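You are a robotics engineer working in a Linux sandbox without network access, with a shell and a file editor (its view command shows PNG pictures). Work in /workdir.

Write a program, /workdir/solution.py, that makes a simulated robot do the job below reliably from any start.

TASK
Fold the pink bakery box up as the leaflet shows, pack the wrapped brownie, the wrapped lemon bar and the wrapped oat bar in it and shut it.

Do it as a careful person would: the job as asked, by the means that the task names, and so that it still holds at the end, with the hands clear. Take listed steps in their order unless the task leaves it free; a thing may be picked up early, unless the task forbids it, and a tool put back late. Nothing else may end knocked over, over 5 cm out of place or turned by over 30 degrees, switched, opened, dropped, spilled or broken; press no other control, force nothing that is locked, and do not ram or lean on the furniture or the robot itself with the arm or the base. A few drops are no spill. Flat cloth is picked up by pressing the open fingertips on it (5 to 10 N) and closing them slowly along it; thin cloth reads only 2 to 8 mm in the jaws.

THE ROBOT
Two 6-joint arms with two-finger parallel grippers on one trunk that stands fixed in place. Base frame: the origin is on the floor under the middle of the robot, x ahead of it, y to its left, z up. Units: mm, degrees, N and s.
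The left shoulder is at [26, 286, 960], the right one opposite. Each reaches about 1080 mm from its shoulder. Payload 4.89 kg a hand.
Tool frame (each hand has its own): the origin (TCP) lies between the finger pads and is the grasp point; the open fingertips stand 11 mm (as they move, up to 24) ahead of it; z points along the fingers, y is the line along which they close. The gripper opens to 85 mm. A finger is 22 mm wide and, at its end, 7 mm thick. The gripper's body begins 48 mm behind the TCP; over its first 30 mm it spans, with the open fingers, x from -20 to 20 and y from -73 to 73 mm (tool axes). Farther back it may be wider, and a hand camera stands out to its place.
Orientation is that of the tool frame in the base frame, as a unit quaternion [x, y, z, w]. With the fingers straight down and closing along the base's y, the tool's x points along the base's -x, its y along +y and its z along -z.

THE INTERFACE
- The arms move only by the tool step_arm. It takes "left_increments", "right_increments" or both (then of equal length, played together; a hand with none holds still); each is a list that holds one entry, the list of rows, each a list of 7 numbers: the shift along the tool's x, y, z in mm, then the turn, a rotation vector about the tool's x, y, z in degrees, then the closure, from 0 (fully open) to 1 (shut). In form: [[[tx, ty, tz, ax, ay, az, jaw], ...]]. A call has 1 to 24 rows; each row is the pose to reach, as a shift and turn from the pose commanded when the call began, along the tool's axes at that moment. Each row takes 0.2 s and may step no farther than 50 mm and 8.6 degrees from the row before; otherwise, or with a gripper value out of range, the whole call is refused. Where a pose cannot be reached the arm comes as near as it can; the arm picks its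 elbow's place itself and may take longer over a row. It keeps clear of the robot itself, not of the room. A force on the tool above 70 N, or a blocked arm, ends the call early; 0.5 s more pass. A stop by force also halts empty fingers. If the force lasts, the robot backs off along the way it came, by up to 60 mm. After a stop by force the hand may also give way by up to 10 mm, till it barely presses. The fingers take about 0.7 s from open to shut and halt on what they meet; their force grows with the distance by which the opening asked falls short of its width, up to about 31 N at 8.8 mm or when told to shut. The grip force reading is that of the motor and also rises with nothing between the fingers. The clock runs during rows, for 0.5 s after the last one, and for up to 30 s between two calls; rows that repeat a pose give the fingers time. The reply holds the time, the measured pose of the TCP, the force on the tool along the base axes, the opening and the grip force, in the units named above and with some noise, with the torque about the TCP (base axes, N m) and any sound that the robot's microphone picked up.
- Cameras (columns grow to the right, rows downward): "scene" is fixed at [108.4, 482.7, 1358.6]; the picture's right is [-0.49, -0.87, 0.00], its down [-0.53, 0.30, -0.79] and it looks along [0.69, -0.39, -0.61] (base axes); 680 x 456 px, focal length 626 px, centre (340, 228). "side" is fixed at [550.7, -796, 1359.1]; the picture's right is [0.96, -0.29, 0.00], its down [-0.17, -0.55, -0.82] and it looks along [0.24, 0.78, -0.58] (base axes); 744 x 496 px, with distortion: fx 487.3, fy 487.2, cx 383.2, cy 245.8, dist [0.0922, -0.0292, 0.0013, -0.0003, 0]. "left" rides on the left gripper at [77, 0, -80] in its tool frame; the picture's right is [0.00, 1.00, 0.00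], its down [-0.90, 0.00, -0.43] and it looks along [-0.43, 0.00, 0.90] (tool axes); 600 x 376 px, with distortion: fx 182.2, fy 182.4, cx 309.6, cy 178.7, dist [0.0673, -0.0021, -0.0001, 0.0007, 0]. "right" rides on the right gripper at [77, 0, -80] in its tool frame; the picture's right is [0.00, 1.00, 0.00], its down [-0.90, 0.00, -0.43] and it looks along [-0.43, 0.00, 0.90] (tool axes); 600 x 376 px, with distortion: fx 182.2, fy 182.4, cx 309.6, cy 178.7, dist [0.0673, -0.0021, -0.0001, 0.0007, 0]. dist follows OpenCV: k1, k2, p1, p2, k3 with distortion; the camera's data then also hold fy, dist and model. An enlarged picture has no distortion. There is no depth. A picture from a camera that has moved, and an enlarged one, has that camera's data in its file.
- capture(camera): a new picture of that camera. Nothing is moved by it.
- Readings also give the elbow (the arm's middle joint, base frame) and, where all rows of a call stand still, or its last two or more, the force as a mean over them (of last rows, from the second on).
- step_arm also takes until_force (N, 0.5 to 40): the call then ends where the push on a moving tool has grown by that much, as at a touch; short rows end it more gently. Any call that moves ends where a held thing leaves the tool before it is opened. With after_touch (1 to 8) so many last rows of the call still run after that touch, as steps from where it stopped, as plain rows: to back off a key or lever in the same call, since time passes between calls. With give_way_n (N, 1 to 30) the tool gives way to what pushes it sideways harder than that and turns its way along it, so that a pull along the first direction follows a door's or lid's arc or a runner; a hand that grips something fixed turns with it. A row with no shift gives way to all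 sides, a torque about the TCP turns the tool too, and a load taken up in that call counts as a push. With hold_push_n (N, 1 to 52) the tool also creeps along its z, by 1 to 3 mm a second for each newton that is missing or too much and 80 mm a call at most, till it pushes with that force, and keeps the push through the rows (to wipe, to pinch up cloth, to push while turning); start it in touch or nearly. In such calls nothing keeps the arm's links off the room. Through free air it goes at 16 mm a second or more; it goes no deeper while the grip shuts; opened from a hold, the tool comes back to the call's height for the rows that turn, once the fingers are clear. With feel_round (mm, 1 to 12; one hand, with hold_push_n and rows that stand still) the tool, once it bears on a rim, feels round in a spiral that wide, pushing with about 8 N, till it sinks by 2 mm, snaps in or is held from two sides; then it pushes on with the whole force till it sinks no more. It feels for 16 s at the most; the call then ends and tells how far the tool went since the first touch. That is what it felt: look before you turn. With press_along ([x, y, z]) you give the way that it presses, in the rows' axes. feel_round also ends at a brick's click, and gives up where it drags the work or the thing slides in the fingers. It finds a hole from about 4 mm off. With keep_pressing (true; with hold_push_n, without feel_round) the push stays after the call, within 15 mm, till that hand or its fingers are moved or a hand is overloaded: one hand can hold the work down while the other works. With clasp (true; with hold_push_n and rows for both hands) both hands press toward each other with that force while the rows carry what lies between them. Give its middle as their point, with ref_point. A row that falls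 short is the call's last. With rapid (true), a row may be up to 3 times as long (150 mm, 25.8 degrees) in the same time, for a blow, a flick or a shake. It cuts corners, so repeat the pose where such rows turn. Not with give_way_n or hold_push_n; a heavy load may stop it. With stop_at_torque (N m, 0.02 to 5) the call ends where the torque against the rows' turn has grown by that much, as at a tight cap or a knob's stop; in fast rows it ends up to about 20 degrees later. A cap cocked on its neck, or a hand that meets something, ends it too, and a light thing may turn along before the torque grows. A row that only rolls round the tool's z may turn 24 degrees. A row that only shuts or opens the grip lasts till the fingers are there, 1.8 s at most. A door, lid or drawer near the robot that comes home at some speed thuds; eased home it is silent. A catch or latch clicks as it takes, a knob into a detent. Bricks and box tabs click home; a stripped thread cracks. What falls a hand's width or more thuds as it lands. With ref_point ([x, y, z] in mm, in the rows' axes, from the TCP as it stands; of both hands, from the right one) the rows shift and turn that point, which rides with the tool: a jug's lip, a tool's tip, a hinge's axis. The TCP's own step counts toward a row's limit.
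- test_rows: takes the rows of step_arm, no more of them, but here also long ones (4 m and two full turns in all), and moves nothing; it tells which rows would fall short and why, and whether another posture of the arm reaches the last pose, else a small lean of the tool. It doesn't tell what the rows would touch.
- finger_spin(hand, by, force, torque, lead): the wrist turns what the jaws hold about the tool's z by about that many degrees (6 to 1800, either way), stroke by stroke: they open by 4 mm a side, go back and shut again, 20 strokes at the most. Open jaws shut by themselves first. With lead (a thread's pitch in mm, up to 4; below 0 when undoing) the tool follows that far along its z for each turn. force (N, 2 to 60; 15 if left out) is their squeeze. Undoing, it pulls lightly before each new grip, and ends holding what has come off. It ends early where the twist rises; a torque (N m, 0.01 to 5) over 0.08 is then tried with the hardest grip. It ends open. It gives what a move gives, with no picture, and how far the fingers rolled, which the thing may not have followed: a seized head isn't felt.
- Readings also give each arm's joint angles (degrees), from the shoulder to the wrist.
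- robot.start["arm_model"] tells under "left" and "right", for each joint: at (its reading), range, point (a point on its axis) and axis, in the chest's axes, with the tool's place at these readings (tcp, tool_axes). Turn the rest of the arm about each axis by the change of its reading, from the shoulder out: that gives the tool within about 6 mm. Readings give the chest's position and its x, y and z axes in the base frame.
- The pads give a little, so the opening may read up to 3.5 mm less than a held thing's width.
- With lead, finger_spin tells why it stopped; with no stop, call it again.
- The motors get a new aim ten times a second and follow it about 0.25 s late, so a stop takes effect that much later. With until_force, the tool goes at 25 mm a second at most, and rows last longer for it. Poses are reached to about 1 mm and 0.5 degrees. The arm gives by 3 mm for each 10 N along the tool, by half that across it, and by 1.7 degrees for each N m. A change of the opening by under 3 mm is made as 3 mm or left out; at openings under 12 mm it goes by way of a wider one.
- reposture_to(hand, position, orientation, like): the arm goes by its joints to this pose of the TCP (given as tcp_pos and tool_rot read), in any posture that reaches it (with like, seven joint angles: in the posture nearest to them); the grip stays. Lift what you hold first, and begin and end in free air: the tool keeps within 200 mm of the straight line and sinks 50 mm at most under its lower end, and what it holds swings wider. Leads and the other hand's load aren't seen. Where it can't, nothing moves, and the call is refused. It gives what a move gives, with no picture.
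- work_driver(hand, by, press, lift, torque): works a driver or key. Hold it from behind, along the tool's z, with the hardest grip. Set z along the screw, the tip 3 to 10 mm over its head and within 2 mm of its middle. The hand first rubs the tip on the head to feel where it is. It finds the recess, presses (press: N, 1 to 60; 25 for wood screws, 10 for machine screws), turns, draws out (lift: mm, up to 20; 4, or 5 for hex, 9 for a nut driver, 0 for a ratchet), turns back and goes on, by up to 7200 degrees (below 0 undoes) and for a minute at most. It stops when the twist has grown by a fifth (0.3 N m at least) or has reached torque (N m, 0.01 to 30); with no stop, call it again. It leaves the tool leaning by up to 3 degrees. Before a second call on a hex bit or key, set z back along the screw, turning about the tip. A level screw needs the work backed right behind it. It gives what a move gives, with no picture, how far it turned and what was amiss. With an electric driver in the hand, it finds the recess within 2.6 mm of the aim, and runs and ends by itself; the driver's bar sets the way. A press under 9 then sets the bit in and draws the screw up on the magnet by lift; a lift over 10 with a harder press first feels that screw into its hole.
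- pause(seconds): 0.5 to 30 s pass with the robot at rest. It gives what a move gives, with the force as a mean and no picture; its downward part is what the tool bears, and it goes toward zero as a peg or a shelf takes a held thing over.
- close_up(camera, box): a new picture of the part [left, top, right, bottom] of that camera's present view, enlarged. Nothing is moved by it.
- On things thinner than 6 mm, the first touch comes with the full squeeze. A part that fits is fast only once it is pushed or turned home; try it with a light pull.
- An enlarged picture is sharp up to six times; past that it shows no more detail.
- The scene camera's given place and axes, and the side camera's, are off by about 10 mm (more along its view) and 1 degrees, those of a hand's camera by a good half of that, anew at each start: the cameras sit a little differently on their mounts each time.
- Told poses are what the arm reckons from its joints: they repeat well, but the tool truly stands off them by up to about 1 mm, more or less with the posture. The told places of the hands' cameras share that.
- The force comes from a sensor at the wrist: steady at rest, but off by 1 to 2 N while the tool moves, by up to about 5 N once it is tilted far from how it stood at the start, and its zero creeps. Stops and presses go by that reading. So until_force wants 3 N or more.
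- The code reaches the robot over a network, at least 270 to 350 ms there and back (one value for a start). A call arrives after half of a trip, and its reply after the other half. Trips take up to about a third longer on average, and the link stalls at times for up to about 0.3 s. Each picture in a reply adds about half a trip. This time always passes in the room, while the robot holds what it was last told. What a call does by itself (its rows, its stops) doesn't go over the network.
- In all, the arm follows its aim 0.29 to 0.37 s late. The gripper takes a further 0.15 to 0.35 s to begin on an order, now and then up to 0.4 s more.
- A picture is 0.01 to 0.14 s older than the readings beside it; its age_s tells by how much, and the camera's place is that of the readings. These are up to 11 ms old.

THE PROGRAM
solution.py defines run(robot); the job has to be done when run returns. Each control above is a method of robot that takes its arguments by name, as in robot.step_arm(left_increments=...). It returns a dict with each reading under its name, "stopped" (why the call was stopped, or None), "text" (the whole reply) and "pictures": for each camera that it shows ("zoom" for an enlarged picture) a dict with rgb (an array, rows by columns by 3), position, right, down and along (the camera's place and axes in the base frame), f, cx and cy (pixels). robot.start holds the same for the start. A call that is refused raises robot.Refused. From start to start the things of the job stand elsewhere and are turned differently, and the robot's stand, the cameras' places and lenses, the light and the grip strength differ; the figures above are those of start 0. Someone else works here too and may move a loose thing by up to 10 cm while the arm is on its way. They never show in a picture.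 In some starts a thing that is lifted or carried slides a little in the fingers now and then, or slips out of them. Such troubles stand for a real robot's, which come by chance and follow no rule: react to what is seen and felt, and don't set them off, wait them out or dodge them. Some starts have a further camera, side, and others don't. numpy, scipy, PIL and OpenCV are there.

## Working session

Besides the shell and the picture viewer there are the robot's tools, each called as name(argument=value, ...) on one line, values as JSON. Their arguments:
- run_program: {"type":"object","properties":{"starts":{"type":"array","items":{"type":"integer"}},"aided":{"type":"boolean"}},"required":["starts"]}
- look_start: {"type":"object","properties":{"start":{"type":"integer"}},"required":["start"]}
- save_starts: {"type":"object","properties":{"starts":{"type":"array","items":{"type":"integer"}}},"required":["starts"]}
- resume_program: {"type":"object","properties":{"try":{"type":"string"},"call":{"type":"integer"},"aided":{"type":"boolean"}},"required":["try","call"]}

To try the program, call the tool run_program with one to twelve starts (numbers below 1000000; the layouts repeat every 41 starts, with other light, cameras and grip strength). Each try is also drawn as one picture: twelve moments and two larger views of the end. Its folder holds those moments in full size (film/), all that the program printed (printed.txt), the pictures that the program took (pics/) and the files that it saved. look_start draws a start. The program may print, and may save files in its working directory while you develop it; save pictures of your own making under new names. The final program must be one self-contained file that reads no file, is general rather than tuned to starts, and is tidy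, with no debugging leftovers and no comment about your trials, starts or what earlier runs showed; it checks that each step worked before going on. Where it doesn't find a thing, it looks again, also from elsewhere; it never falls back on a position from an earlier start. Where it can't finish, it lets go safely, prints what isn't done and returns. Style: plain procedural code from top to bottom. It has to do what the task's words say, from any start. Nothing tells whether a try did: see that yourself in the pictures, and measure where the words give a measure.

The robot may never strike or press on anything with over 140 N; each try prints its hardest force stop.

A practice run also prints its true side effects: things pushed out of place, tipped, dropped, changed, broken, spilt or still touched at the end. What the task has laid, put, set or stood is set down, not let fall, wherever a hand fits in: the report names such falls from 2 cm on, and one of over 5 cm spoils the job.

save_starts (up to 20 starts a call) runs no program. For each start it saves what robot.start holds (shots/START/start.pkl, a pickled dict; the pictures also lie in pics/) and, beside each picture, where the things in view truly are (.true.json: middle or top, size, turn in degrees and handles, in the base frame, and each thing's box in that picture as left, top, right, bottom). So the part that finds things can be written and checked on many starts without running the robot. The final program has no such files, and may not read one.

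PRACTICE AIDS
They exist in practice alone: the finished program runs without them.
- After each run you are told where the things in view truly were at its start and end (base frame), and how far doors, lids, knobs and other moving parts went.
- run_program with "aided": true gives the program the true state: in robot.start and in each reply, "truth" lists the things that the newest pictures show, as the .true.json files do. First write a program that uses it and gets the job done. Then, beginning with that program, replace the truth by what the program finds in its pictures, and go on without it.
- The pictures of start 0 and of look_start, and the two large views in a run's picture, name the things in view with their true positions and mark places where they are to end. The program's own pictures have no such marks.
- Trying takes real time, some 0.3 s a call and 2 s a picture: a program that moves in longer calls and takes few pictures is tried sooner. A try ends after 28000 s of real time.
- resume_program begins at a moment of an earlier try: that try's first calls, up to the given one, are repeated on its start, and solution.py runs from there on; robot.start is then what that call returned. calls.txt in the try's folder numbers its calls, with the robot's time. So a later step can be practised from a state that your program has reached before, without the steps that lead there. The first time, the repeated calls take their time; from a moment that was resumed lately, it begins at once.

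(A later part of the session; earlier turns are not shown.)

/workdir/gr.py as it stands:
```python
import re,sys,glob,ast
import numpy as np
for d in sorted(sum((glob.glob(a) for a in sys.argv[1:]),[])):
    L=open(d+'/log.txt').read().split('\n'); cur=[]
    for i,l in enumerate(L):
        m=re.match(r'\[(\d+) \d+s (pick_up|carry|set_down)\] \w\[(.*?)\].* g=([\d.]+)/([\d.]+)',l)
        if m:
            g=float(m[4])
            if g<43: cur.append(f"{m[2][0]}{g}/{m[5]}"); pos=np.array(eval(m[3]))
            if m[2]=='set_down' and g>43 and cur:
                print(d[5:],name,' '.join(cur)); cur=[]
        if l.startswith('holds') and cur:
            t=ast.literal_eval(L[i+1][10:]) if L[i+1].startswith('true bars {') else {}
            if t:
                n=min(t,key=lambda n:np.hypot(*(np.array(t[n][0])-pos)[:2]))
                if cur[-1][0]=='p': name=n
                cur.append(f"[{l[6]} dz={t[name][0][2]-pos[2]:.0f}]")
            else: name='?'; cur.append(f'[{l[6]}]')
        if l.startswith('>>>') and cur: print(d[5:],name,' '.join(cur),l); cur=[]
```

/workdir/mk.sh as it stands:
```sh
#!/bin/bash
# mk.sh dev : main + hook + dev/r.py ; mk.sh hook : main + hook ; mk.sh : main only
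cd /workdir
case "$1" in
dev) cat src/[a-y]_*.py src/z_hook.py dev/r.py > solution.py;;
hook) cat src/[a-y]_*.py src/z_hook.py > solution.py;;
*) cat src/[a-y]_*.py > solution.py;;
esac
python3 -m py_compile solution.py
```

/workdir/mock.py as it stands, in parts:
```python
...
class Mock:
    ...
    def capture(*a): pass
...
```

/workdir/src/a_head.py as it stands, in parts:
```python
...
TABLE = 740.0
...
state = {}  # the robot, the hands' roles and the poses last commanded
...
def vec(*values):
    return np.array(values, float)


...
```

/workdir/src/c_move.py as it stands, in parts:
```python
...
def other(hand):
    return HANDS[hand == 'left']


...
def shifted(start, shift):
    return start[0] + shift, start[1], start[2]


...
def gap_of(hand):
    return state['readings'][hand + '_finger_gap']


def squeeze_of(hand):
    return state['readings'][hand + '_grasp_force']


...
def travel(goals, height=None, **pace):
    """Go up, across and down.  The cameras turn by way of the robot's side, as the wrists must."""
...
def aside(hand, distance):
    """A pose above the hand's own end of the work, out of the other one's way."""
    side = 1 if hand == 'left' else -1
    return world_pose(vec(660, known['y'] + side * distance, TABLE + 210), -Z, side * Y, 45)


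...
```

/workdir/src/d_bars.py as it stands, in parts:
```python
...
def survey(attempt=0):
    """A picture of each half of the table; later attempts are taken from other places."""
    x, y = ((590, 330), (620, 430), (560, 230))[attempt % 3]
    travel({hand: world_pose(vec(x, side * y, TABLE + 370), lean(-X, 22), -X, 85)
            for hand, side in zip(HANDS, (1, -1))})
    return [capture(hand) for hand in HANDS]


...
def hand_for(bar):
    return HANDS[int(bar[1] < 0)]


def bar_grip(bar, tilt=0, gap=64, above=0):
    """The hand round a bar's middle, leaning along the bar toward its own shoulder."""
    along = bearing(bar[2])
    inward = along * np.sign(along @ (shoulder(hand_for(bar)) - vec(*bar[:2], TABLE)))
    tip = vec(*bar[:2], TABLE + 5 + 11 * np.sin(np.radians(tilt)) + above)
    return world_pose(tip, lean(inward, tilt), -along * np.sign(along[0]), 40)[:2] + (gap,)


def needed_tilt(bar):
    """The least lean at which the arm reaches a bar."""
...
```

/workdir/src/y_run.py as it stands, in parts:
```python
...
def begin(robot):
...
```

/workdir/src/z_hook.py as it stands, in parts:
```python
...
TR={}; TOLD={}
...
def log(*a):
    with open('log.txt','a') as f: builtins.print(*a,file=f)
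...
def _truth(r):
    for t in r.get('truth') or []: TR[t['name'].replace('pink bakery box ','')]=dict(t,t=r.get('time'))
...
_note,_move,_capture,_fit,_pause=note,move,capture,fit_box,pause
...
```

```bash
cd /workdir && python3 gr.py 'runs/038*' | sort -k2,2 -s; grep -B12 ">>> the card's edge" runs/038_start13/log.txt | cut -c1-170; grep -B4 ">>> the holding" runs/038_start20/log.txt | cut -c1-170
```

```text
038_start1 brownie p38.8/1.3 p36.0/2.5 p36.0/2.2 [T dz=4] c36.0/2.4 [T dz=3] s36.0/3.1
038_start12 brownie p38.4/0.6 p36.7/1.1 p36.7/1.3 [T dz=5] c36.7/1.7 [T dz=5] s36.7/1.5
038_start13 brownie p38.8/1.4 p37.2/1.3 p37.2/1.0 [T dz=4] c37.2/0.7 [T dz=4] s37.2/1.1
038_start13 brownie p37.2/1.3 p37.2/1.2 [T dz=2] c37.2/0.5 [T dz=-2] s37.2/1.3
038_start14 brownie p38.4/0.7 p35.5/1.8 p35.5/2.2 [T dz=4] c35.5/1.8 [T dz=5] s35.5/2.1
038_start16 brownie p37.1/1.4 p37.1/1.0 [T dz=5] c37.1/1.3 [T dz=5] s37.1/1.1
038_start2 brownie p38.3/0.6 p36.4/1.7 p36.4/1.9 [T dz=3] c36.4/1.2 [T dz=3] s36.4/1.2
038_start20 brownie p38.7/0.7 p37.2/1.3 p37.2/0.2 [T dz=4] c37.2/1.1 [T dz=4] s37.2/1.1
038_start35 brownie p38.5/0.8 p35.9/2.1 p35.9/1.5 [T dz=4] c35.9/2.1 [T dz=4] s35.9/2.0
038_start35 brownie p38.5/0.8 p36.9/0.4 p36.9/0.2 [T dz=-3] c36.9/0.0 [F dz=-40] >>> a bar slipped out of the fingers.
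038_start35 brownie p38.5/0.0 p37.7/0.1 p37.2/0.0 [F dz=-36] s37.2/0.1
038_start35 brownie p38.5/0.1 p37.7/0.7 p37.2/0.0 [F dz=-38] s37.2/0.2
038_start35 brownie p38.5/0.1 p36.4/0.3 p36.9/1.1 [T dz=-4] c36.4/0.1 [F dz=-41] >>> a bar slipped out of the fingers.
038_start35 brownie p38.5/0.0 p37.7/0.5 p37.2/0.0 [F dz=-38] s37.2/0.1
038_start35 brownie p38.5/0.0 p37.7/0.0 p37.2/0.1 [F dz=-38] s37.2/0.3
038_start35 brownie p38.5/0.1 p36.9/1.0 p36.4/0.3 [T dz=-2] c36.4/0.2 [F dz=-40] >>> a bar slipped out of the fingers.
038_start35 brownie p38.5/0.1 p37.7/0.9 p37.2/0.0 [F dz=-38] s37.2/0.1
038_start35 brownie p38.5/0.0 p37.7/0.5 p37.2/0.1 [F dz=-37] s37.2/0.3
038_start35 brownie p38.5/0.0 p36.4/1.0 p36.4/0.7 [T dz=-0] c36.4/0.1 [F dz=-40] >>> a bar slipped out of the fingers.
038_start35 brownie p38.5/0.4 p37.7/0.8 p37.2/0.1 [F dz=-38] s37.2/0.1
038_start35 brownie p38.5/0.1 p37.7/1.3 p37.2/0.1 [F dz=-38] s37.2/0.1
038_start35 brownie p38.5/0.0 p36.9/0.7 p36.4/0.8 [T dz=-3] c36.4/0.1 [F dz=-41] >>> a bar slipped out of the fingers.
038_start35 brownie p38.5/0.0 p37.7/0.5 p37.2/0.0 [F dz=-36] s37.7/0.1
038_start35 brownie p38.5/0.1 p37.7/0.4 p37.2/0.0 [F dz=-37] s37.2/0.4
038_start35 brownie p38.5/0.1 p36.9/0.4 p36.4/0.7 [T dz=2] c36.4/0.1 [F dz=-41] >>> a bar slipped out of the fingers.
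038_start35 brownie p38.5/0.2 p37.2/0.5 p37.2/0.1 [F dz=-38] s37.7/1.0
038_start35 brownie p38.5/0.0 p37.7/0.4 p37.2/0.0 [F dz=-38] s37.2/0.4
038_start35 brownie p38.5/0.1 p36.9/1.2 p36.9/1.1 [T dz=2] c36.4/0.1 [F dz=-40] >>> a bar slipped out of the fingers.
038_start35 brownie p38.5/0.0 p37.7/0.3 p37.2/0.1 [F dz=-40] s37.2/0.0
038_start35 brownie p38.5/0.5 p36.9/1.4 p36.4/0.9 [T dz=-4] c36.4/0.1 [F dz=-9] >>> a bar slipped out of the fingers.
038_start5 brownie p38.8/0.2 p37.6/0.7 p37.6/0.8 [T dz=4] c37.6/0.6 [T dz=4] s37.6/1.6
038_start9 brownie p38.8/1.1 p37.5/1.1 p37.5/0.4 [T dz=2] c37.5/0.9 [T dz=-4] s37.5/1.0
038_start9 brownie p38.5/0.1 p35.5/0.7 p35.5/1.0 [T dz=5] c35.5/0.1 [T dz=5] s35.5/0.4
038_start1 lemon p38.8/0.8 p37.7/1.5 p37.7/2.0 [T dz=5] c37.7/2.3 [T dz=5] s37.7/1.9
038_start12 lemon p39.6/2.7 p39.6/2.2 [T dz=4] c39.6/2.0 [T dz=4] s39.6/2.1
038_start13 lemon p39.2/3.0 p39.2/3.1 [T dz=4] c39.2/2.5 [T dz=4] s39.2/2.8
038_start14 lemon p39.2/1.7 p39.2/1.7 [T dz=4] c39.2/1.3 [T dz=4] s39.2/1.2
038_start16 lemon p39.7/3.5 p39.1/2.9 [T dz=5] c39.1/3.3 [T dz=5] s39.1/2.5
038_start2 lemon p39.2/2.3 p39.2/2.2 [T dz=4] c39.2/2.2 [T dz=4] s39.2/2.4
038_start2 lemon p39.2/2.1 p39.2/1.9 [T dz=5] c38.3/0.2 [F dz=-41] >>> a bar slipped out of the fingers.
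038_start2 lemon p39.2/2.0 p39.2/2.5 [T dz=2] c39.2/2.0 [T dz=3] s39.2/2.6
038_start20 lemon p39.6/2.9 p39.6/2.6 [T dz=4] c39.6/3.2 [T dz=4] s39.6/2.4
038_start5 lemon p39.6/2.2 p39.6/1.8 [T dz=4] c39.6/2.4 [T dz=4] s39.6/2.3
038_start5 lemon p39.6/2.5 p39.6/2.6 [T dz=4] c39.6/2.4 [T dz=4] s39.6/3.3
038_start9 lemon p39.5/1.8 p39.5/1.9 [T dz=7] c39.5/2.3 [T dz=7] s39.5/2.0
038_start1 oat p39.2/2.8 p39.2/2.7 [T dz=3] c39.2/2.8 [T dz=3] s39.2/3.3
038_start1 oat p38.8/0.0 p37.9/0.4 p37.9/0.4 [T dz=4] c37.9/1.5 [T dz=4] s37.9/0.7
038_start12 oat p39.6/2.2 p39.6/1.6 [T dz=3] c39.6/2.6 [T dz=4] s39.6/2.0
038_start12 oat p38.8/4.0 p38.8/3.6 [T dz=4] c38.8/3.9 [T dz=3] s38.8/3.5
038_start13 oat p39.2/1.9 p39.2/2.1 [T dz=4] c39.2/2.4 [T dz=-1] s39.2/1.9
038_start14 oat p39.2/2.4 p39.2/2.6 [T dz=3] c39.2/2.1 [T dz=4] s39.2/2.2
038_start14 oat p38.7/0.0 p36.8/0.1 p36.8/0.2 [F dz=-38] s36.8/0.2
038_start14 oat p38.1/0.1 p37.1/1.2 p36.8/0.0 [F dz=-38] s36.8/0.1
038_start14 oat p38.1/0.2 p36.8/0.0 p36.8/0.2 [F dz=-38] s36.8/0.1
038_start14 oat p38.7/0.1 p36.8/0.0 p36.8/0.1 [F dz=-38] s36.8/0.1
038_start14 oat p38.1/0.1 p36.8/0.0 p36.8/0.1 [F dz=-38] s36.8/0.0
038_start14 oat p38.1/0.0 p36.8/0.1 p36.8/0.0 [F dz=-38] s36.8/0.0
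038_start14 oat p38.7/0.1 p36.8/0.0 p36.8/0.2 [F dz=-38] s36.8/0.0
038_start14 oat p38.4/0.1 p37.1/0.0 p37.1/0.1 [F dz=-38] s37.1/0.1
038_start14 oat p38.4/0.0 p36.5/0.4 p36.5/1.0 [T dz=4] c36.8/1.0 [T dz=3] s36.5/0.4
038_start16 oat p39.1/3.5 p39.1/2.9 [T dz=4] c39.1/2.6 [T dz=4] s39.1/2.9
038_start2 oat p38.3/0.0 p37.6/0.5 p37.6/0.5 [T dz=4] c37.6/0.4 [T dz=4] s37.6/0.6
038_start20 oat p39.3/2.4 p39.3/1.9 [T dz=4] c39.3/2.6 [T dz=4] s39.3/1.8
038_start35 oat p39.3/2.8 p39.3/1.9 [T dz=4] c39.3/2.4 [T dz=4] s39.3/2.2
038_start5 oat p39.6/2.3 p39.3/2.2 [T dz=4] c39.3/2.4 [T dz=4] s39.3/2.0
038_start9 oat p39.2/2.1 p39.2/2.3 [T dz=5] c39.2/2.1 [T dz=4] s39.2/2.0
038_start9 oat p38.8/1.7 p38.0/1.9 p38.0/2.1 [T dz=4] c38.0/1.6 [T dz=4] s38.0/2.2
[71 182s pry] L[113.3,-24.1,4.8] e=[0,1,3] F=[0.7,0.0,0.3] g=45.6/0.3  
[72 184s pry] L[129.8,-24.7,11.8] e=[-1,0,3] F=[0.1,0.6,-0.5] g=45.6/0.0  
[73 186s pry] L[130.4,-24.5,4.1] e=[0,1,3] F=[-0.4,0.5,-0.6] g=45.6/0.0  
[74 190s pry] L[113.6,-24.6,4.7] e=[0,0,4] F=[0.7,-0.4,0.0] g=45.6/0.1  
[75 192s pry] L[130.2,-24.7,11.6] e=[-1,0,3] F=[-0.1,0.1,-0.8] g=45.6/0.1  
[76 193s pry] L[130.3,-24.3,4.2] e=[0,1,4] F=[-0.2,0.1,-0.5] g=45.6/0.0  
[77 197s pry] L[113.6,-24.4,4.6] e=[0,1,5] F=[2.1,0.1,1.4] g=46.0/1.0  
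[78 199s pry] L[129.7,-24.8,12.0] e=[-1,0,4] F=[-0.3,0.5,-0.9] g=45.6/0.0  
[79 200s pry] L[130.2,-24.6,3.3] e=[-1,0,4] F=[0.3,0.0,-0.7] g=45.6/0.1  
[80 204s pry] L[114.0,-24.3,4.5] e=[0,1,5] F=[2.0,0.8,2.4] g=46.0/0.9  
[81 206s pry] L[129.6,-24.8,11.7] e=[-1,0,3] F=[0.3,0.5,-1.5] g=45.6/0.1  
snap fold_sides 
>>> the card's edge was not felt.
=== shut_lid at call 298 t=843
[302 854s pin] L[0.5,-87.5,55.8] F=[-0.4,1.4,1.1] g=45.6/0.1  
[303 857s pin] L[1.2,-89.2,47.3] F=[-1.4,-1.2,11.6] g=57.3/2.6  
snap shut_lid 
>>> the holding hand did not come down on the card.
```

```bash
cd /workdir && grep -B24 ">>> the card's edge" runs/038_start13/log.txt | head -14 | cut -c1-200; cat > dev/r.py <<'E'

def run(robot):
    begin(robot); _truth(robot.start)
    survey()
    bars={n.split()[1]:vec(*t['centre'][:2],t['yaw']) for n,t in TR.items() if n.startswith('wrapped')}
    def go(hand,gaps):
        t=state['readings']['time']; _move({hand:[(None,None,g) for g in gaps]})
        return f"{gap_of(hand)}/{squeeze_of(hand)}({state['readings']['time']-t:.1f})"
    P={'A':[[42.5]*4+[38.3]*6],'B':[[42.5]*4,[38.3]],'C':[[38.3]],'D':[[41.6]*4,[38.3]*6],'E':[[44]*4,[39]*6]}
    for name,bar in bars.items():
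        hand=hand_for(bar)
        travel({other(hand): aside(other(hand), 400)})
        for _ in range(2):
            travel({hand:bar_grip(bar,needed_tilt(bar),85,60)}); capture(hand)
            t=[t for n,t in TR.items() if n.startswith('wrapped '+name)][0]; bar[:]=*t['centre'][:2],t['yaw']
        travel({hand:bar_grip(bar,needed_tilt(bar),66,22)},TABLE+80)
        _move({hand:[bar_grip(bar,needed_tilt(bar),66,0)]},mm=5)
        for k in range(4):
            s=''
            for p in 'EDBAC':
                go(hand,[47]*4)
                s+=f' {p}:'+' '.join(go(hand,g) for g in P[p])
            log('G',name,s)
        go(hand,[66]*3)
        capture(hand); log([t for n,t in TR.items() if n.startswith('wrapped '+name)][0])
        _move({hand:[shifted(state[hand],100*Z)]})
E
./mk.sh dev
```

```text
[52 126s pry] L[-120.0,-24.6,1.9] e=[-7,0,0] F=[-2.2,2.0,2.2] g=45.6/1.3 stopped in row 14 (left hand): touch; the commanded pose now 
[53 128s pry] L[-117.9,-24.9,2.2] e=[-4,0,0] F=[-11.7,-1.0,1.9] g=47.6/5.6  
[55 135s pry] L[-108.4,-25.0,51.3] F=[0.1,0.1,-0.4] g=45.2/0.1  RS=16
[56 136s get_behind] L[-134.4,-24.9,54.9] F=[0.4,0.7,0.6] g=45.2/0.1  
[57 138s get_behind] L[-129.0,-25.1,9.1] F=[0.2,0.2,0.8] g=45.2/0.1  
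[59 147s overfold] L[-40.5,-25.1,28.7] e=[0,0,6] F=[-5.2,-0.6,11.1] g=26.4/2.5  RFE=-16 RS=142 RBE=-16
[60 158s pause] L[-40.0,-25.1,28.0] F=[-3.5,-0.3,8.9] g=26.0/1.1 R[22.4,30.1,7.0] F=[-1.1,2.3,33.9] g=46.4/7.2  RFE=-22 RS=144 RBE=-22
[61 160s overfold] L[-92.7,-24.5,102.8] F=[-0.0,0.3,-0.1] g=50.4/0.1  RFE=-9 RS=86 RBE=-9
[66 169s pin] R[-19.7,29.9,8.0] F=[-0.0,1.9,1.9] g=45.2/0.0  
[67 171s pin] R[-18.7,29.6,6.9] F=[-6.2,3.1,34.8] g=47.6/8.5  
[69 177s pry] L[130.2,-25.3,2.0] e=[-1,0,4] F=[0.3,0.4,-0.7] g=45.6/0.1  
[70 178s pry] L[130.5,-24.9,5.1] e=[0,0,4] F=[-0.2,0.5,-1.3] g=45.6/0.1  
[71 182s pry] L[113.3,-24.1,4.8] e=[0,1,3] F=[0.7,0.0,0.3] g=45.6/0.3  
[72 184s pry] L[129.8,-24.7,11.8] e=[-1,0,3] F=[0.1,0.6,-0.5] g=45.6/0.0  
```

run_program(starts=[14,1,9], aided=true)

```text
start 14: the program ran to its end; ended at 401 s after 191 calls; force stops 0; side effects: bar oat broken; picture: runs/039_start14/film.png
truly, at the start (base frame, mm): pink bakery box middle [758.0, -124.0, 741.0], turned 4.0 degrees; wrapped brownie middle [796.0, -482.0, 749.0], turned -5.0 degrees; pink bakery box inside top [758.0, -122.0, 743.0], turned 4.0 degrees; wrapped lemon bar middle [932.0, -378.0, 749.0], turned 97.0 degrees; wrapped oat bar middle [790.0, 288.0, 749.0], turned 134.0 degrees; pink bakery box left lid wing middle [633.0, 92.0, 741.0], turned to 0.0 degrees (shut 90.0, open 0.0); pink bakery box lid middle [741.0, 97.0, 741.0], turned to 0.0 degrees (shut 90.0, open 0.0); pink bakery box left back ear middle [632.0, -21.0, 741.0], turned to 0.0 degrees (shut 90.0, open 0.0); pink bakery box lid flap middle [733.0, 200.0, 741.0], turned to 0.0 degrees (shut 90.0, open 0.0); pink bakery box back wall middle [749.0, -11.0, 741.0], turned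 to -0.0 degrees (shut 90.0, open 0.0); pink bakery box left front ear middle [649.0, -245.0, 741.0], turned to -0.0 degrees (shut 90.0, open 0.0); pink bakery box right lid wing middle [848.0, 108.0, 741.0], turned to 0.0 degrees (shut 90.0, open 0.0); pink bakery box inner wall middle [772.0, -296.0, 741.0], turned to -0.0 degrees (shut 90.0, open 0.0); pink bakery box left side middle [640.0, -133.0, 741.0], turned to 0.0 degrees (shut 90.0, open 0.0); pink bakery box wall top middle [769.0, -267.0, 741.0], turned to -0.0 degrees (shut 90.0, open 0.0); pink bakery box right back ear middle [867.0, -3.0, 741.0], turned to 0.0 degrees (shut 90.0, open 0.0)
truly, at the end (base frame, mm): pink bakery box middle [758.0, -124.0, 741.0], turned 4.0 degrees; wrapped brownie middle [750.0, -414.0, 749.0], turned -2.0 degrees; pink bakery box inside top [758.0, -122.0, 743.0], turned 4.0 degrees; wrapped lemon bar middle [932.0, -378.0, 749.0], turned 97.0 degrees; wrapped oat bar middle [790.0, 288.0, 749.0], turned 134.0 degrees; pink bakery box lid flap middle [733.0, 200.0, 741.0], turned to 0.0 degrees (shut 90.0, open 0.0); pink bakery box right lid wing middle [848.0, 108.0, 741.0], turned to 0.0 degrees (shut 90.0, open 0.0); pink bakery box lid middle [741.0, 97.0, 741.0], turned to 0.0 degrees (shut 90.0, open 0.0); pink bakery box left lid wing middle [633.0, 92.0, 741.0], turned to 0.0 degrees (shut 90.0, open 0.0); pink bakery box right back ear middle [867.0, -3.0, 741.0], turned to 0.0 degrees (shut 90.0, open 0.0); pink bakery box back wall middle [749.0, -11.0, 741.0], turned to -0.0 degrees (shut 90.0, open 0.0); pink bakery box inner wall middle [772.0, -296.0, 741.0], turned to -0.0 degrees (shut 90.0, open 0.0); pink bakery box left front ear middle [649.0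, -245.0, 741.0], turned to -0.0 degrees (shut 90.0, open 0.0); pink bakery box wall top middle [769.0, -267.0, 741.0], turned to -0.0 degrees (shut 90.0, open 0.0); pink bakery box front wall middle [767.0, -237.0, 741.0], turned to -0.0 degrees (shut 90.0, open 0.0); pink bakery box left back ear middle [632.0, -21.0, 741.0], turned to 0.0 degrees (shut 90.0, open 0.0)
truly, parts that move: pink bakery box left lid wing turns from 90 (shut) to 0 (open) degrees: 0 at the start, 0 to 0 on the way, 0 at the end; pink bakery box lid turns from 90 (shut) to 0 (open) degrees: 0 at the start, 0 to 0 on the way, 0 at the end; pink bakery box left back ear turns from 90 (shut) to 0 (open) degrees: 0 at the start, 0 to 0 on the way, 0 at the end; pink bakery box lid flap turns from 90 (shut) to 0 (open) degrees: 0 at the start, 0 to 0 on the way, 0 at the end; pink bakery box back wall turns from 90 (shut) to 0 (open) degrees: -0 at the start, -0 to -0 on the way, -0 at the end; pink bakery box left front ear turns from 90 (shut) to 0 (open) degrees: -0 at the start, -0 to -0 on the way, -0 at the end; pink bakery box right lid wing turns from 90 (shut) to 0 (open) degrees: 0 at the start, 0 to 0 on the way, 0 at the end; pink bakery box inner wall turns from 90 (shut) to 0 (open) degrees: -0 at the start, -0 to -0 on the way, -0 at the end

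start 1: the program ran to its end; ended at 402 s after 190 calls; force stops 0; side effects: none; picture: runs/039_start1/film.png
truly, at the start (base frame, mm): pink bakery box middle [752.0, -117.0, 741.0], turned 29.0 degrees; wrapped brownie middle [734.0, -433.0, 749.0], turned -66.0 degrees; pink bakery box inside top [752.0, -115.0, 743.0], turned 29.0 degrees; wrapped lemon bar middle [887.0, -386.0, 749.0], turned -19.0 degrees; wrapped oat bar middle [680.0, 301.0, 749.0], turned -21.0 degrees; pink bakery box right lid wing middle [736.0, 132.0, 741.0], turned to 0.0 degrees (shut 90.0, open 0.0); pink bakery box lid flap middle [593.0, 166.0, 741.0], turned to 0.0 degrees (shut 90.0, open 0.0); pink bakery box lid middle [644.0, 76.0, 741.0], turned to -0.0 degrees (shut 90.0, open 0.0); pink bakery box right back ear middle [800.0, 39.0, 741.0], turned to 0.0 degrees (shut 90.0, open 0.0); pink bakery box left front ear middle [705.0, -273.0, 741.0], turned to -0.0 degrees (shut 90.0, open 0.0); pink bakery box back wall middle [697.0, -18.0, 741.0], turned to -0.0 degrees (shut 90.0, open 0.0); pink bakery box left lid wing middle [548.0, 26.0, 741.0], turned to 0.0 degrees (shut 90.0, open 0.0); pink bakery box left side middle [649.0, -175.0, 741.0], turned to 0.0 degrees (shut 90.0, open 0.0); pink bakery box left back ear middle [594.0, -77.0, 741.0], turned to 0.0 degrees (shut 90.0, open 0.0); pink bakery box inner wall middle [837.0, -267.0, 741.0], turned to -0.0 degrees (shut 90.0, open 0.0); pink bakery box right side middle [855.0, -59.0, 741.0], turned to 0.0 degrees (shut 90.0, open 0.0)
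truly, at the end (base frame, mm): pink bakery box middle [752.0, -117.0, 741.0], turned 29.0 degrees; wrapped brownie middle [735.0, -432.0, 749.0], turned -66.0 degrees; pink bakery box inside top [752.0, -115.0, 743.0], turned 29.0 degrees; wrapped lemon bar middle [887.0, -385.0, 749.0], turned -19.0 degrees; wrapped oat bar middle [680.0, 301.0, 749.0], turned -21.0 degrees; pink bakery box lid flap middle [593.0, 166.0, 741.0], turned to 0.0 degrees (shut 90.0, open 0.0); pink bakery box right lid wing middle [736.0, 132.0, 741.0], turned to 0.0 degrees (shut 90.0, open 0.0); pink bakery box lid middle [644.0, 76.0, 741.0], turned to -0.0 degrees (shut 90.0, open 0.0); pink bakery box right back ear middle [800.0, 39.0, 741.0], turned to 0.0 degrees (shut 90.0, open 0.0); pink bakery box left lid wing middle [548.0, 26.0, 741.0], turned to 0.0 degrees (shut 90.0, open 0.0); pink bakery box left front ear middle [705.0, -273.0, 741.0], turned to -0.0 degrees (shut 90.0, open 0.0); pink bakery box back wall middle [697.0, -18.0, 741.0], turned to -0.0 degrees (shut 90.0, open 0.0); pink bakery box inner wall middle [837.0, -267.0, 741.0], turned to -0.0 degrees (shut 90.0, open 0.0); pink bakery box wall top middle [823.0, -242.0, 741.0], turned to -0.0 degrees (shut 90.0, open 0.0); pink bakery box front wall middle [808.0, -216.0, 741.0], turned to -0.0 degrees (shut 90.0, open 0.0); pink bakery box left side middle [649.0, -175.0, 741.0], turned to 0.0 degrees (shut 90.0, open 0.0)
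truly, parts that move: pink bakery box right lid wing turns from 90 (shut) to 0 (open) degrees: 0 at the start, 0 to 0 on the way, 0 at the end; pink bakery box lid flap turns from 90 (shut) to 0 (open) degrees: 0 at the start, 0 to 0 on the way, 0 at the end; pink bakery box lid turns from 90 (shut) to 0 (open) degrees: -0 at the start, -0 to -0 on the way, -0 at the end; pink bakery box right back ear turns from 90 (shut) to 0 (open) degrees: 0 at the start, 0 to 0 on the way, 0 at the end; pink bakery box left front ear turns from 90 (shut) to 0 (open) degrees: -0 at the start, -0 to -0 on the way, -0 at the end; pink bakery box back wall turns from 90 (shut) to 0 (open) degrees: -0 at the start, -0 to -0 on the way, -0 at the end; pink bakery box left lid wing turns from 90 (shut) to 0 (open) degrees: 0 at the start, 0 to 0 on the way, 0 at the end; pink bakery box left side turns from 90 (shut) to 0 (open) degrees: 0 at the start, 0 to 0 on the way, 0 at the end

start 9: the program ran to its end; ended at 383 s after 190 calls; force stops 0; side effects: none; picture: runs/039_start9/film.png
truly, at the start (base frame, mm): pink bakery box middle [840.0, -107.0, 741.0], turned 165.0 degrees; wrapped brownie middle [641.0, -441.0, 749.0], turned 75.0 degrees; pink bakery box inside top [840.0, -108.0, 743.0], turned 165.0 degrees; wrapped lemon bar middle [884.0, -519.0, 749.0], turned -136.0 degrees; wrapped oat bar middle [697.0, 299.0, 749.0], turned 121.0 degrees; pink bakery box right front ear middle [755.0, 32.0, 741.0], turned to -0.0 degrees (shut 90.0, open 0.0); pink bakery box right side middle [726.0, -76.0, 741.0], turned to 0.0 degrees (shut 90.0, open 0.0); pink bakery box right lid wing middle [678.0, -296.0, 741.0], turned to 0.0 degrees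 (shut 90.0, open 0.0); pink bakery box lid flap middle [756.0, -420.0, 741.0], turned to 0.0 degrees (shut 90.0, open 0.0); pink bakery box right back ear middle [697.0, -185.0, 741.0], turned to 0.0 degrees (shut 90.0, open 0.0); pink bakery box lid middle [783.0, -320.0, 741.0], turned to 0.0 degrees (shut 90.0, open 0.0); pink bakery box front wall middle [869.0, 3.0, 741.0], turned to -0.0 degrees (shut 90.0, open 0.0)
truly, at the end (base frame, mm): pink bakery box middle [840.0, -107.0, 741.0], turned 165.0 degrees; wrapped brownie middle [641.0, -441.0, 749.0], turned 75.0 degrees; pink bakery box inside top [840.0, -108.0, 743.0], turned 165.0 degrees; wrapped lemon bar middle [884.0, -519.0, 749.0], turned -136.0 degrees; wrapped oat bar middle [697.0, 299.0, 749.0], turned 121.0 degrees; pink bakery box lid flap middle [756.0, -420.0, 741.0], turned to 0.0 degrees (shut 90.0, open 0.0); pink bakery box right front ear middle [755.0, 32.0, 741.0], turned to -0.0 degrees (shut 90.0, open 0.0); pink bakery box right lid wing middle [678.0, -296.0, 741.0], turned to 0.0 degrees (shut 90.0, open 0.0); pink bakery box lid middle [783.0, -320.0, 741.0], turned to 0.0 degrees (shut 90.0, open 0.0); pink bakery box inner wall middle [885.0, 60.0, 741.0], turned to -0.0 degrees (shut 90.0, open 0.0); pink bakery box wall top middle [877.0, 32.0, 741.0], turned to -0.0 degrees (shut 90.0, open 0.0); pink bakery box left lid wing middle [886.0, -352.0, 741.0], turned to 0.0 degrees (shut 90.0, open 0.0); pink bakery box front wall middle [869.0, 3.0, 741.0], turned to -0.0 degrees (shut 90.0, open 0.0); pink bakery box right back ear middle [697.0, -185.0, 741.0], turned to 0.0 degrees (shut 90.0, open 0.0); pink bakery box right side middle [726.0, -76.0, 741.0], turned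 to 0.0 degrees (shut 90.0, open 0.0); pink bakery box back wall middle [811.0, -216.0, 741.0], turned to -0.0 degrees (shut 90.0, open 0.0)
truly, parts that move: pink bakery box right front ear turns from 90 (shut) to 0 (open) degrees: -0 at the start, -0 to -0 on the way, -0 at the end; pink bakery box right side turns from 90 (shut) to 0 (open) degrees: 0 at the start, 0 to 0 on the way, 0 at the end; pink bakery box right lid wing turns from 90 (shut) to 0 (open) degrees: 0 at the start, 0 to 0 on the way, 0 at the end; pink bakery box lid flap turns from 90 (shut) to 0 (open) degrees: 0 at the start, 0 to 0 on the way, 0 at the end; pink bakery box right back ear turns from 90 (shut) to 0 (open) degrees: 0 at the start, 0 to 0 on the way, 0 at the end; pink bakery box lid turns from 90 (shut) to 0 (open) degrees: 0 at the start, 0 to 0 on the way, 0 at the end; pink bakery box front wall turns from 90 (shut) to 0 (open) degrees: -0 at the start, -0 to -0 on the way, -0 at the end; pink bakery box inner wall turns from 90 (shut) to 0 (open) degrees: -0 at the start, -0 to -0 on the way, -0 at the end
```

```bash
cd /workdir && for s in 14 1 9; do echo "-- $s"; grep "^G\|^{" runs/039_start$s/log.txt | cut -c1-260; done
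```

```text
-- 14
G brownie  E:44.5/0.2(1.8) 39.2/0.1(2.5) D:41.3/0.0(2.2) 38.4/0.1(2.2) B:42.4/0.1(2.1) 38.4/0.0(1.8) A:38.4/0.0(3.2) C:38.4/0.1(1.5)
G brownie  E:44.5/0.0(1.7) 39.7/0.0(2.6) D:41.6/0.1(2.2) 38.4/0.1(2.2) B:42.4/0.1(2.0) 38.4/0.1(1.7) A:38.4/0.0(3.3) C:38.4/0.0(1.6)
G brownie  E:44.5/0.1(1.8) 39.7/0.1(2.5) D:41.6/0.1(1.9) 38.4/0.1(2.2) B:42.4/0.1(1.9) 38.4/0.0(1.7) A:38.4/0.1(3.8) C:38.4/0.0(1.6)
G brownie  E:44.5/0.1(1.8) 39.7/0.1(2.6) D:41.6/0.0(2.2) 38.4/0.0(2.1) B:42.4/0.0(2.2) 38.4/0.0(1.4) A:38.4/0.1(3.5) C:38.4/0.0(1.6)
{'name': 'wrapped brownie', 'centre': [750.0, -414.0, 749.0], 'size': [100.0, 40.0, 18.0], 'yaw': -2.0, 'tilt': 0, 'foot_top_z': [740.0, 758.0], 't': None}
G lemon  E:44.5/0.0(1.7) 39.7/1.2(2.6) D:41.6/0.1(2.0) 39.2/3.2(4.5) B:42.9/0.0(2.0) 37.1/29.9(1.4) A:39.2/2.3(3.0) C:38.7/2.5(1.7)
G lemon  E:44.0/0.0(1.7) 39.2/0.9(2.4) D:41.3/0.1(2.1) 39.2/2.7(2.1) B:42.9/0.0(1.9) 39.2/0.9(1.4) A:39.2/2.4(3.2) C:39.2/1.1(1.5)
G lemon  E:44.5/0.1(1.8) 39.7/0.3(2.6) D:41.6/0.1(2.2) 39.2/2.3(2.2) B:42.9/0.1(2.2) 38.7/2.8(1.5) A:39.2/1.2(3.9) C:39.2/2.2(1.4)
G lemon  E:44.0/0.1(1.8) 39.2/1.3(2.6) D:41.3/0.0(2.0) 39.2/2.1(2.2) B:42.9/0.0(2.1) 39.2/1.2(1.4) A:39.2/2.3(3.1) C:39.2/1.3(1.6)
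{'name': 'wrapped lemon bar', 'centre': [932.0, -378.0, 749.0], 'size': [100.0, 40.0, 18.0], 'yaw': 97.0, 'tilt': 0, 'foot_top_z': [740.0, 758.0], 't': None}
G oat  E:44.5/0.1(1.8) 39.7/1.1(2.3) D:41.6/0.0(2.1) 38.4/6.2(2.3) B:42.9/0.1(2.0) 38.7/3.0(1.3) A:38.4/0.1(6.7) C:38.4/0.0(1.6)
G oat  E:44.5/0.0(1.8) 39.7/0.1(2.6) D:41.6/0.0(2.2) 38.4/0.1(2.1) B:42.4/0.0(2.2) 38.4/0.0(1.5) A:38.4/0.0(3.4) C:38.4/0.1(1.6)
G oat  E:44.5/0.1(1.8) 39.7/0.0(2.4) D:41.6/0.2(1.9) 38.4/0.0(2.2) B:42.4/0.0(2.0) 38.4/0.1(1.6) A:38.4/0.1(3.4) C:38.4/0.1(1.6)
G oat  E:44.5/0.1(1.9) 39.7/0.2(2.4) D:41.6/0.0(2.0) 38.4/0.0(2.1) B:42.4/0.1(2.2) 38.4/0.0(1.4) A:38.4/0.0(3.8) C:38.4/0.0(1.6)
{'name': 'wrapped oat bar', 'centre': [790.0, 288.0, 749.0], 'size': [100.0, 40.0, 18.0], 'yaw': 134.0, 'tilt': 0, 'foot_top_z': [740.0, 758.0], 't': None}
-- 1
G brownie  E:44.0/0.0(1.8) 39.6/0.4(2.6) D:41.2/0.1(2.2) 38.8/0.1(2.2) B:42.4/0.1(2.3) 38.8/0.6(1.6) A:36.8/1.7(4.0) C:36.8/1.4(1.8)
G brownie  E:44.0/0.1(1.8) 39.2/1.4(2.4) D:42.0/0.1(2.0) 38.4/0.9(2.2) B:42.4/0.2(2.3) 38.8/1.2(1.5) A:36.8/1.5(3.6) C:36.8/1.0(1.8)
G brownie  E:44.0/0.0(1.8) 39.2/1.1(2.6) D:42.0/0.0(2.0) 38.4/0.9(2.2) B:42.4/0.1(2.2) 38.8/0.8(1.8) A:38.8/1.1(3.8) C:36.8/1.4(1.6)
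G brownie  E:43.5/0.1(1.8) 39.2/0.8(2.6) D:42.0/0.0(2.2) 38.4/1.1(2.1) B:42.4/0.1(2.0) 38.8/1.3(1.9) A:36.8/1.2(3.4) C:37.2/0.9(1.6)
{'name': 'wrapped brownie', 'centre': [735.0, -432.0, 749.0], 'size': [100.0, 40.0, 18.0], 'yaw': -66.0, 'tilt': 0, 'foot_top_z': [740.0, 758.0], 't': None}
G lemon  E:44.0/0.0(1.8) 39.6/1.4(2.6) D:41.6/0.0(2.2) 39.2/2.8(2.2) B:42.0/0.1(2.0) 39.2/3.5(1.9) A:39.2/3.6(3.4) C:39.2/4.0(1.6)
G lemon  E:44.0/0.0(1.8) 39.6/1.9(2.5) D:41.6/0.2(2.2) 39.2/2.6(2.2) B:42.0/0.1(2.4) 39.2/3.4(1.9) A:39.2/4.1(3.6) C:39.2/3.8(1.5)
G lemon  E:44.0/0.1(1.7) 39.6/1.8(2.6) D:41.6/0.1(2.2) 39.2/2.8(2.2) B:42.0/0.0(2.2) 39.2/3.6(1.9) A:39.2/3.7(3.6) C:39.2/3.3(1.6)
G lemon  E:44.0/0.0(1.8) 39.6/1.5(2.4) D:41.6/0.1(2.2) 39.2/3.0(2.2) B:42.0/0.0(2.0) 39.2/3.4(1.9) A:39.2/3.2(3.6) C:39.2/3.7(1.6)
{'name': 'wrapped lemon bar', 'centre': [887.0, -385.0, 749.0], 'size': [100.0, 40.0, 18.0], 'yaw': -19.0, 'tilt': 0, 'foot_top_z': [740.0, 758.0], 't': None}
G oat  E:44.4/0.1(1.8) 39.6/1.1(2.4) D:41.6/0.1(2.2) 39.2/2.1(2.2) B:42.0/0.1(2.0) 39.2/3.2(1.9) A:37.9/0.0(6.7) C:37.9/0.1(1.6)
G oat  E:44.0/0.0(1.7) 39.2/0.0(2.6) D:42.0/0.0(2.2) 37.9/0.1(2.2) B:43.3/0.0(2.2) 37.9/0.1(1.4) A:37.9/0.0(3.6) C:37.9/0.0(1.5)
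G oat  E:44.0/0.0(1.8) 39.2/0.0(2.6) D:42.0/0.0(2.2) 37.9/0.0(2.2) B:43.3/0.0(2.0) 37.9/0.0(1.6) A:37.9/0.1(3.8) C:37.9/0.1(1.4)
G oat  E:44.0/0.0(1.8) 39.2/0.2(2.6) D:42.0/0.0(2.0) 37.9/0.1(2.2) B:43.3/0.0(2.2) 37.9/0.1(1.4) A:37.9/0.0(3.6) C:37.9/0.0(1.5)
{'name': 'wrapped oat bar', 'centre': [680.0, 301.0, 749.0], 'size': [100.0, 40.0, 18.0], 'yaw': -21.0, 'tilt': 0, 'foot_top_z': [740.0, 758.0], 't': None}
-- 9
G brownie  E:44.0/0.0(1.8) 39.5/1.2(2.3) D:41.5/0.0(1.9) 38.8/0.9(2.1) B:42.8/0.0(1.9) 40.0/0.0(3.3) A:38.8/0.1(3.8) C:38.8/0.1(1.7)
G brownie  E:44.0/0.1(1.8) 38.8/0.0(2.5) D:42.0/0.1(2.1) 38.8/0.0(2.1) B:42.8/0.0(1.8) 38.8/0.1(1.6) A:38.8/0.0(3.5) C:38.8/0.1(1.3)
G brownie  E:44.0/0.1(1.7) 38.8/0.1(2.5) D:42.0/0.0(2.1) 38.8/0.1(2.2) B:42.8/0.0(1.9) 38.8/0.0(1.5) A:38.8/0.1(3.5) C:38.8/0.0(1.5)
G brownie  E:44.0/0.1(1.7) 38.8/0.0(2.5) D:42.0/0.1(2.1) 38.8/0.1(2.1) B:42.8/0.1(2.1) 38.8/0.0(1.5) A:38.8/0.0(3.5) C:38.8/0.1(1.5)
{'name': 'wrapped brownie', 'centre': [641.0, -441.0, 749.0], 'size': [100.0, 40.0, 18.0], 'yaw': 75.0, 'tilt': 0, 'foot_top_z': [740.0, 758.0], 't': None}
G lemon  E:43.5/0.0(1.7) 39.5/1.8(2.3) D:41.5/0.0(2.0) 39.5/2.3(2.3) B:42.5/0.0(2.1) 39.5/2.7(1.8) A:39.5/2.4(3.3) C:39.2/2.6(1.6)
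G lemon  E:44.5/0.1(1.7) 39.5/0.7(2.5) D:41.5/0.1(2.1) 39.5/2.2(2.1) B:42.5/0.1(2.1) 39.5/2.2(1.7) A:39.5/2.1(3.3) C:39.2/2.3(1.6)
G lemon  E:44.5/0.0(1.7) 39.5/1.3(2.5) D:41.5/0.1(2.2) 39.5/2.0(2.1) B:42.5/0.1(1.9) 39.5/2.0(1.7) A:39.5/2.1(3.2) C:39.2/2.5(1.5)
G lemon  E:44.5/0.0(1.7) 39.5/1.0(2.5) D:41.5/0.0(2.0) 39.5/2.1(2.1) B:42.5/0.1(2.1) 39.5/2.5(1.7) A:39.5/2.7(3.1) C:39.2/2.8(1.6)
{'name': 'wrapped lemon bar', 'centre': [884.0, -519.0, 749.0], 'size': [100.0, 40.0, 18.0], 'yaw': -136.0, 'tilt': 0, 'foot_top_z': [740.0, 758.0], 't': None}
G oat  E:44.5/0.1(1.7) 39.5/0.6(2.6) D:41.5/0.1(2.1) 39.5/1.8(2.2) B:42.5/0.0(2.1) 39.2/1.8(1.7) A:39.2/2.2(3.2) C:39.2/2.4(1.5)
G oat  E:44.0/0.2(1.7) 39.5/0.7(2.4) D:41.5/0.1(1.9) 39.2/1.6(2.1) B:42.5/0.0(2.1) 39.2/2.0(1.8) A:39.2/2.9(3.3) C:39.2/2.4(1.6)
G oat  E:44.0/0.0(1.7) 39.5/1.4(2.5) D:41.5/0.1(2.1) 39.2/1.5(2.2) B:42.5/0.1(2.1) 39.2/2.4(1.8) A:39.2/2.4(3.3) C:39.2/2.0(1.5)
G oat  E:44.0/0.1(1.8) 39.5/1.2(2.4) D:41.5/0.1(1.9) 39.2/1.7(2.1) B:42.5/0.1(1.9) 39.2/1.9(1.7) A:39.2/2.7(3.5) C:39.2/2.2(1.5)
{'name': 'wrapped oat bar', 'centre': [697.0, 299.0, 749.0], 'size': [100.0, 40.0, 18.0], 'yaw': 121.0, 'tilt': 0, 'foot_top_z': [740.0, 758.0], 't': None}
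```

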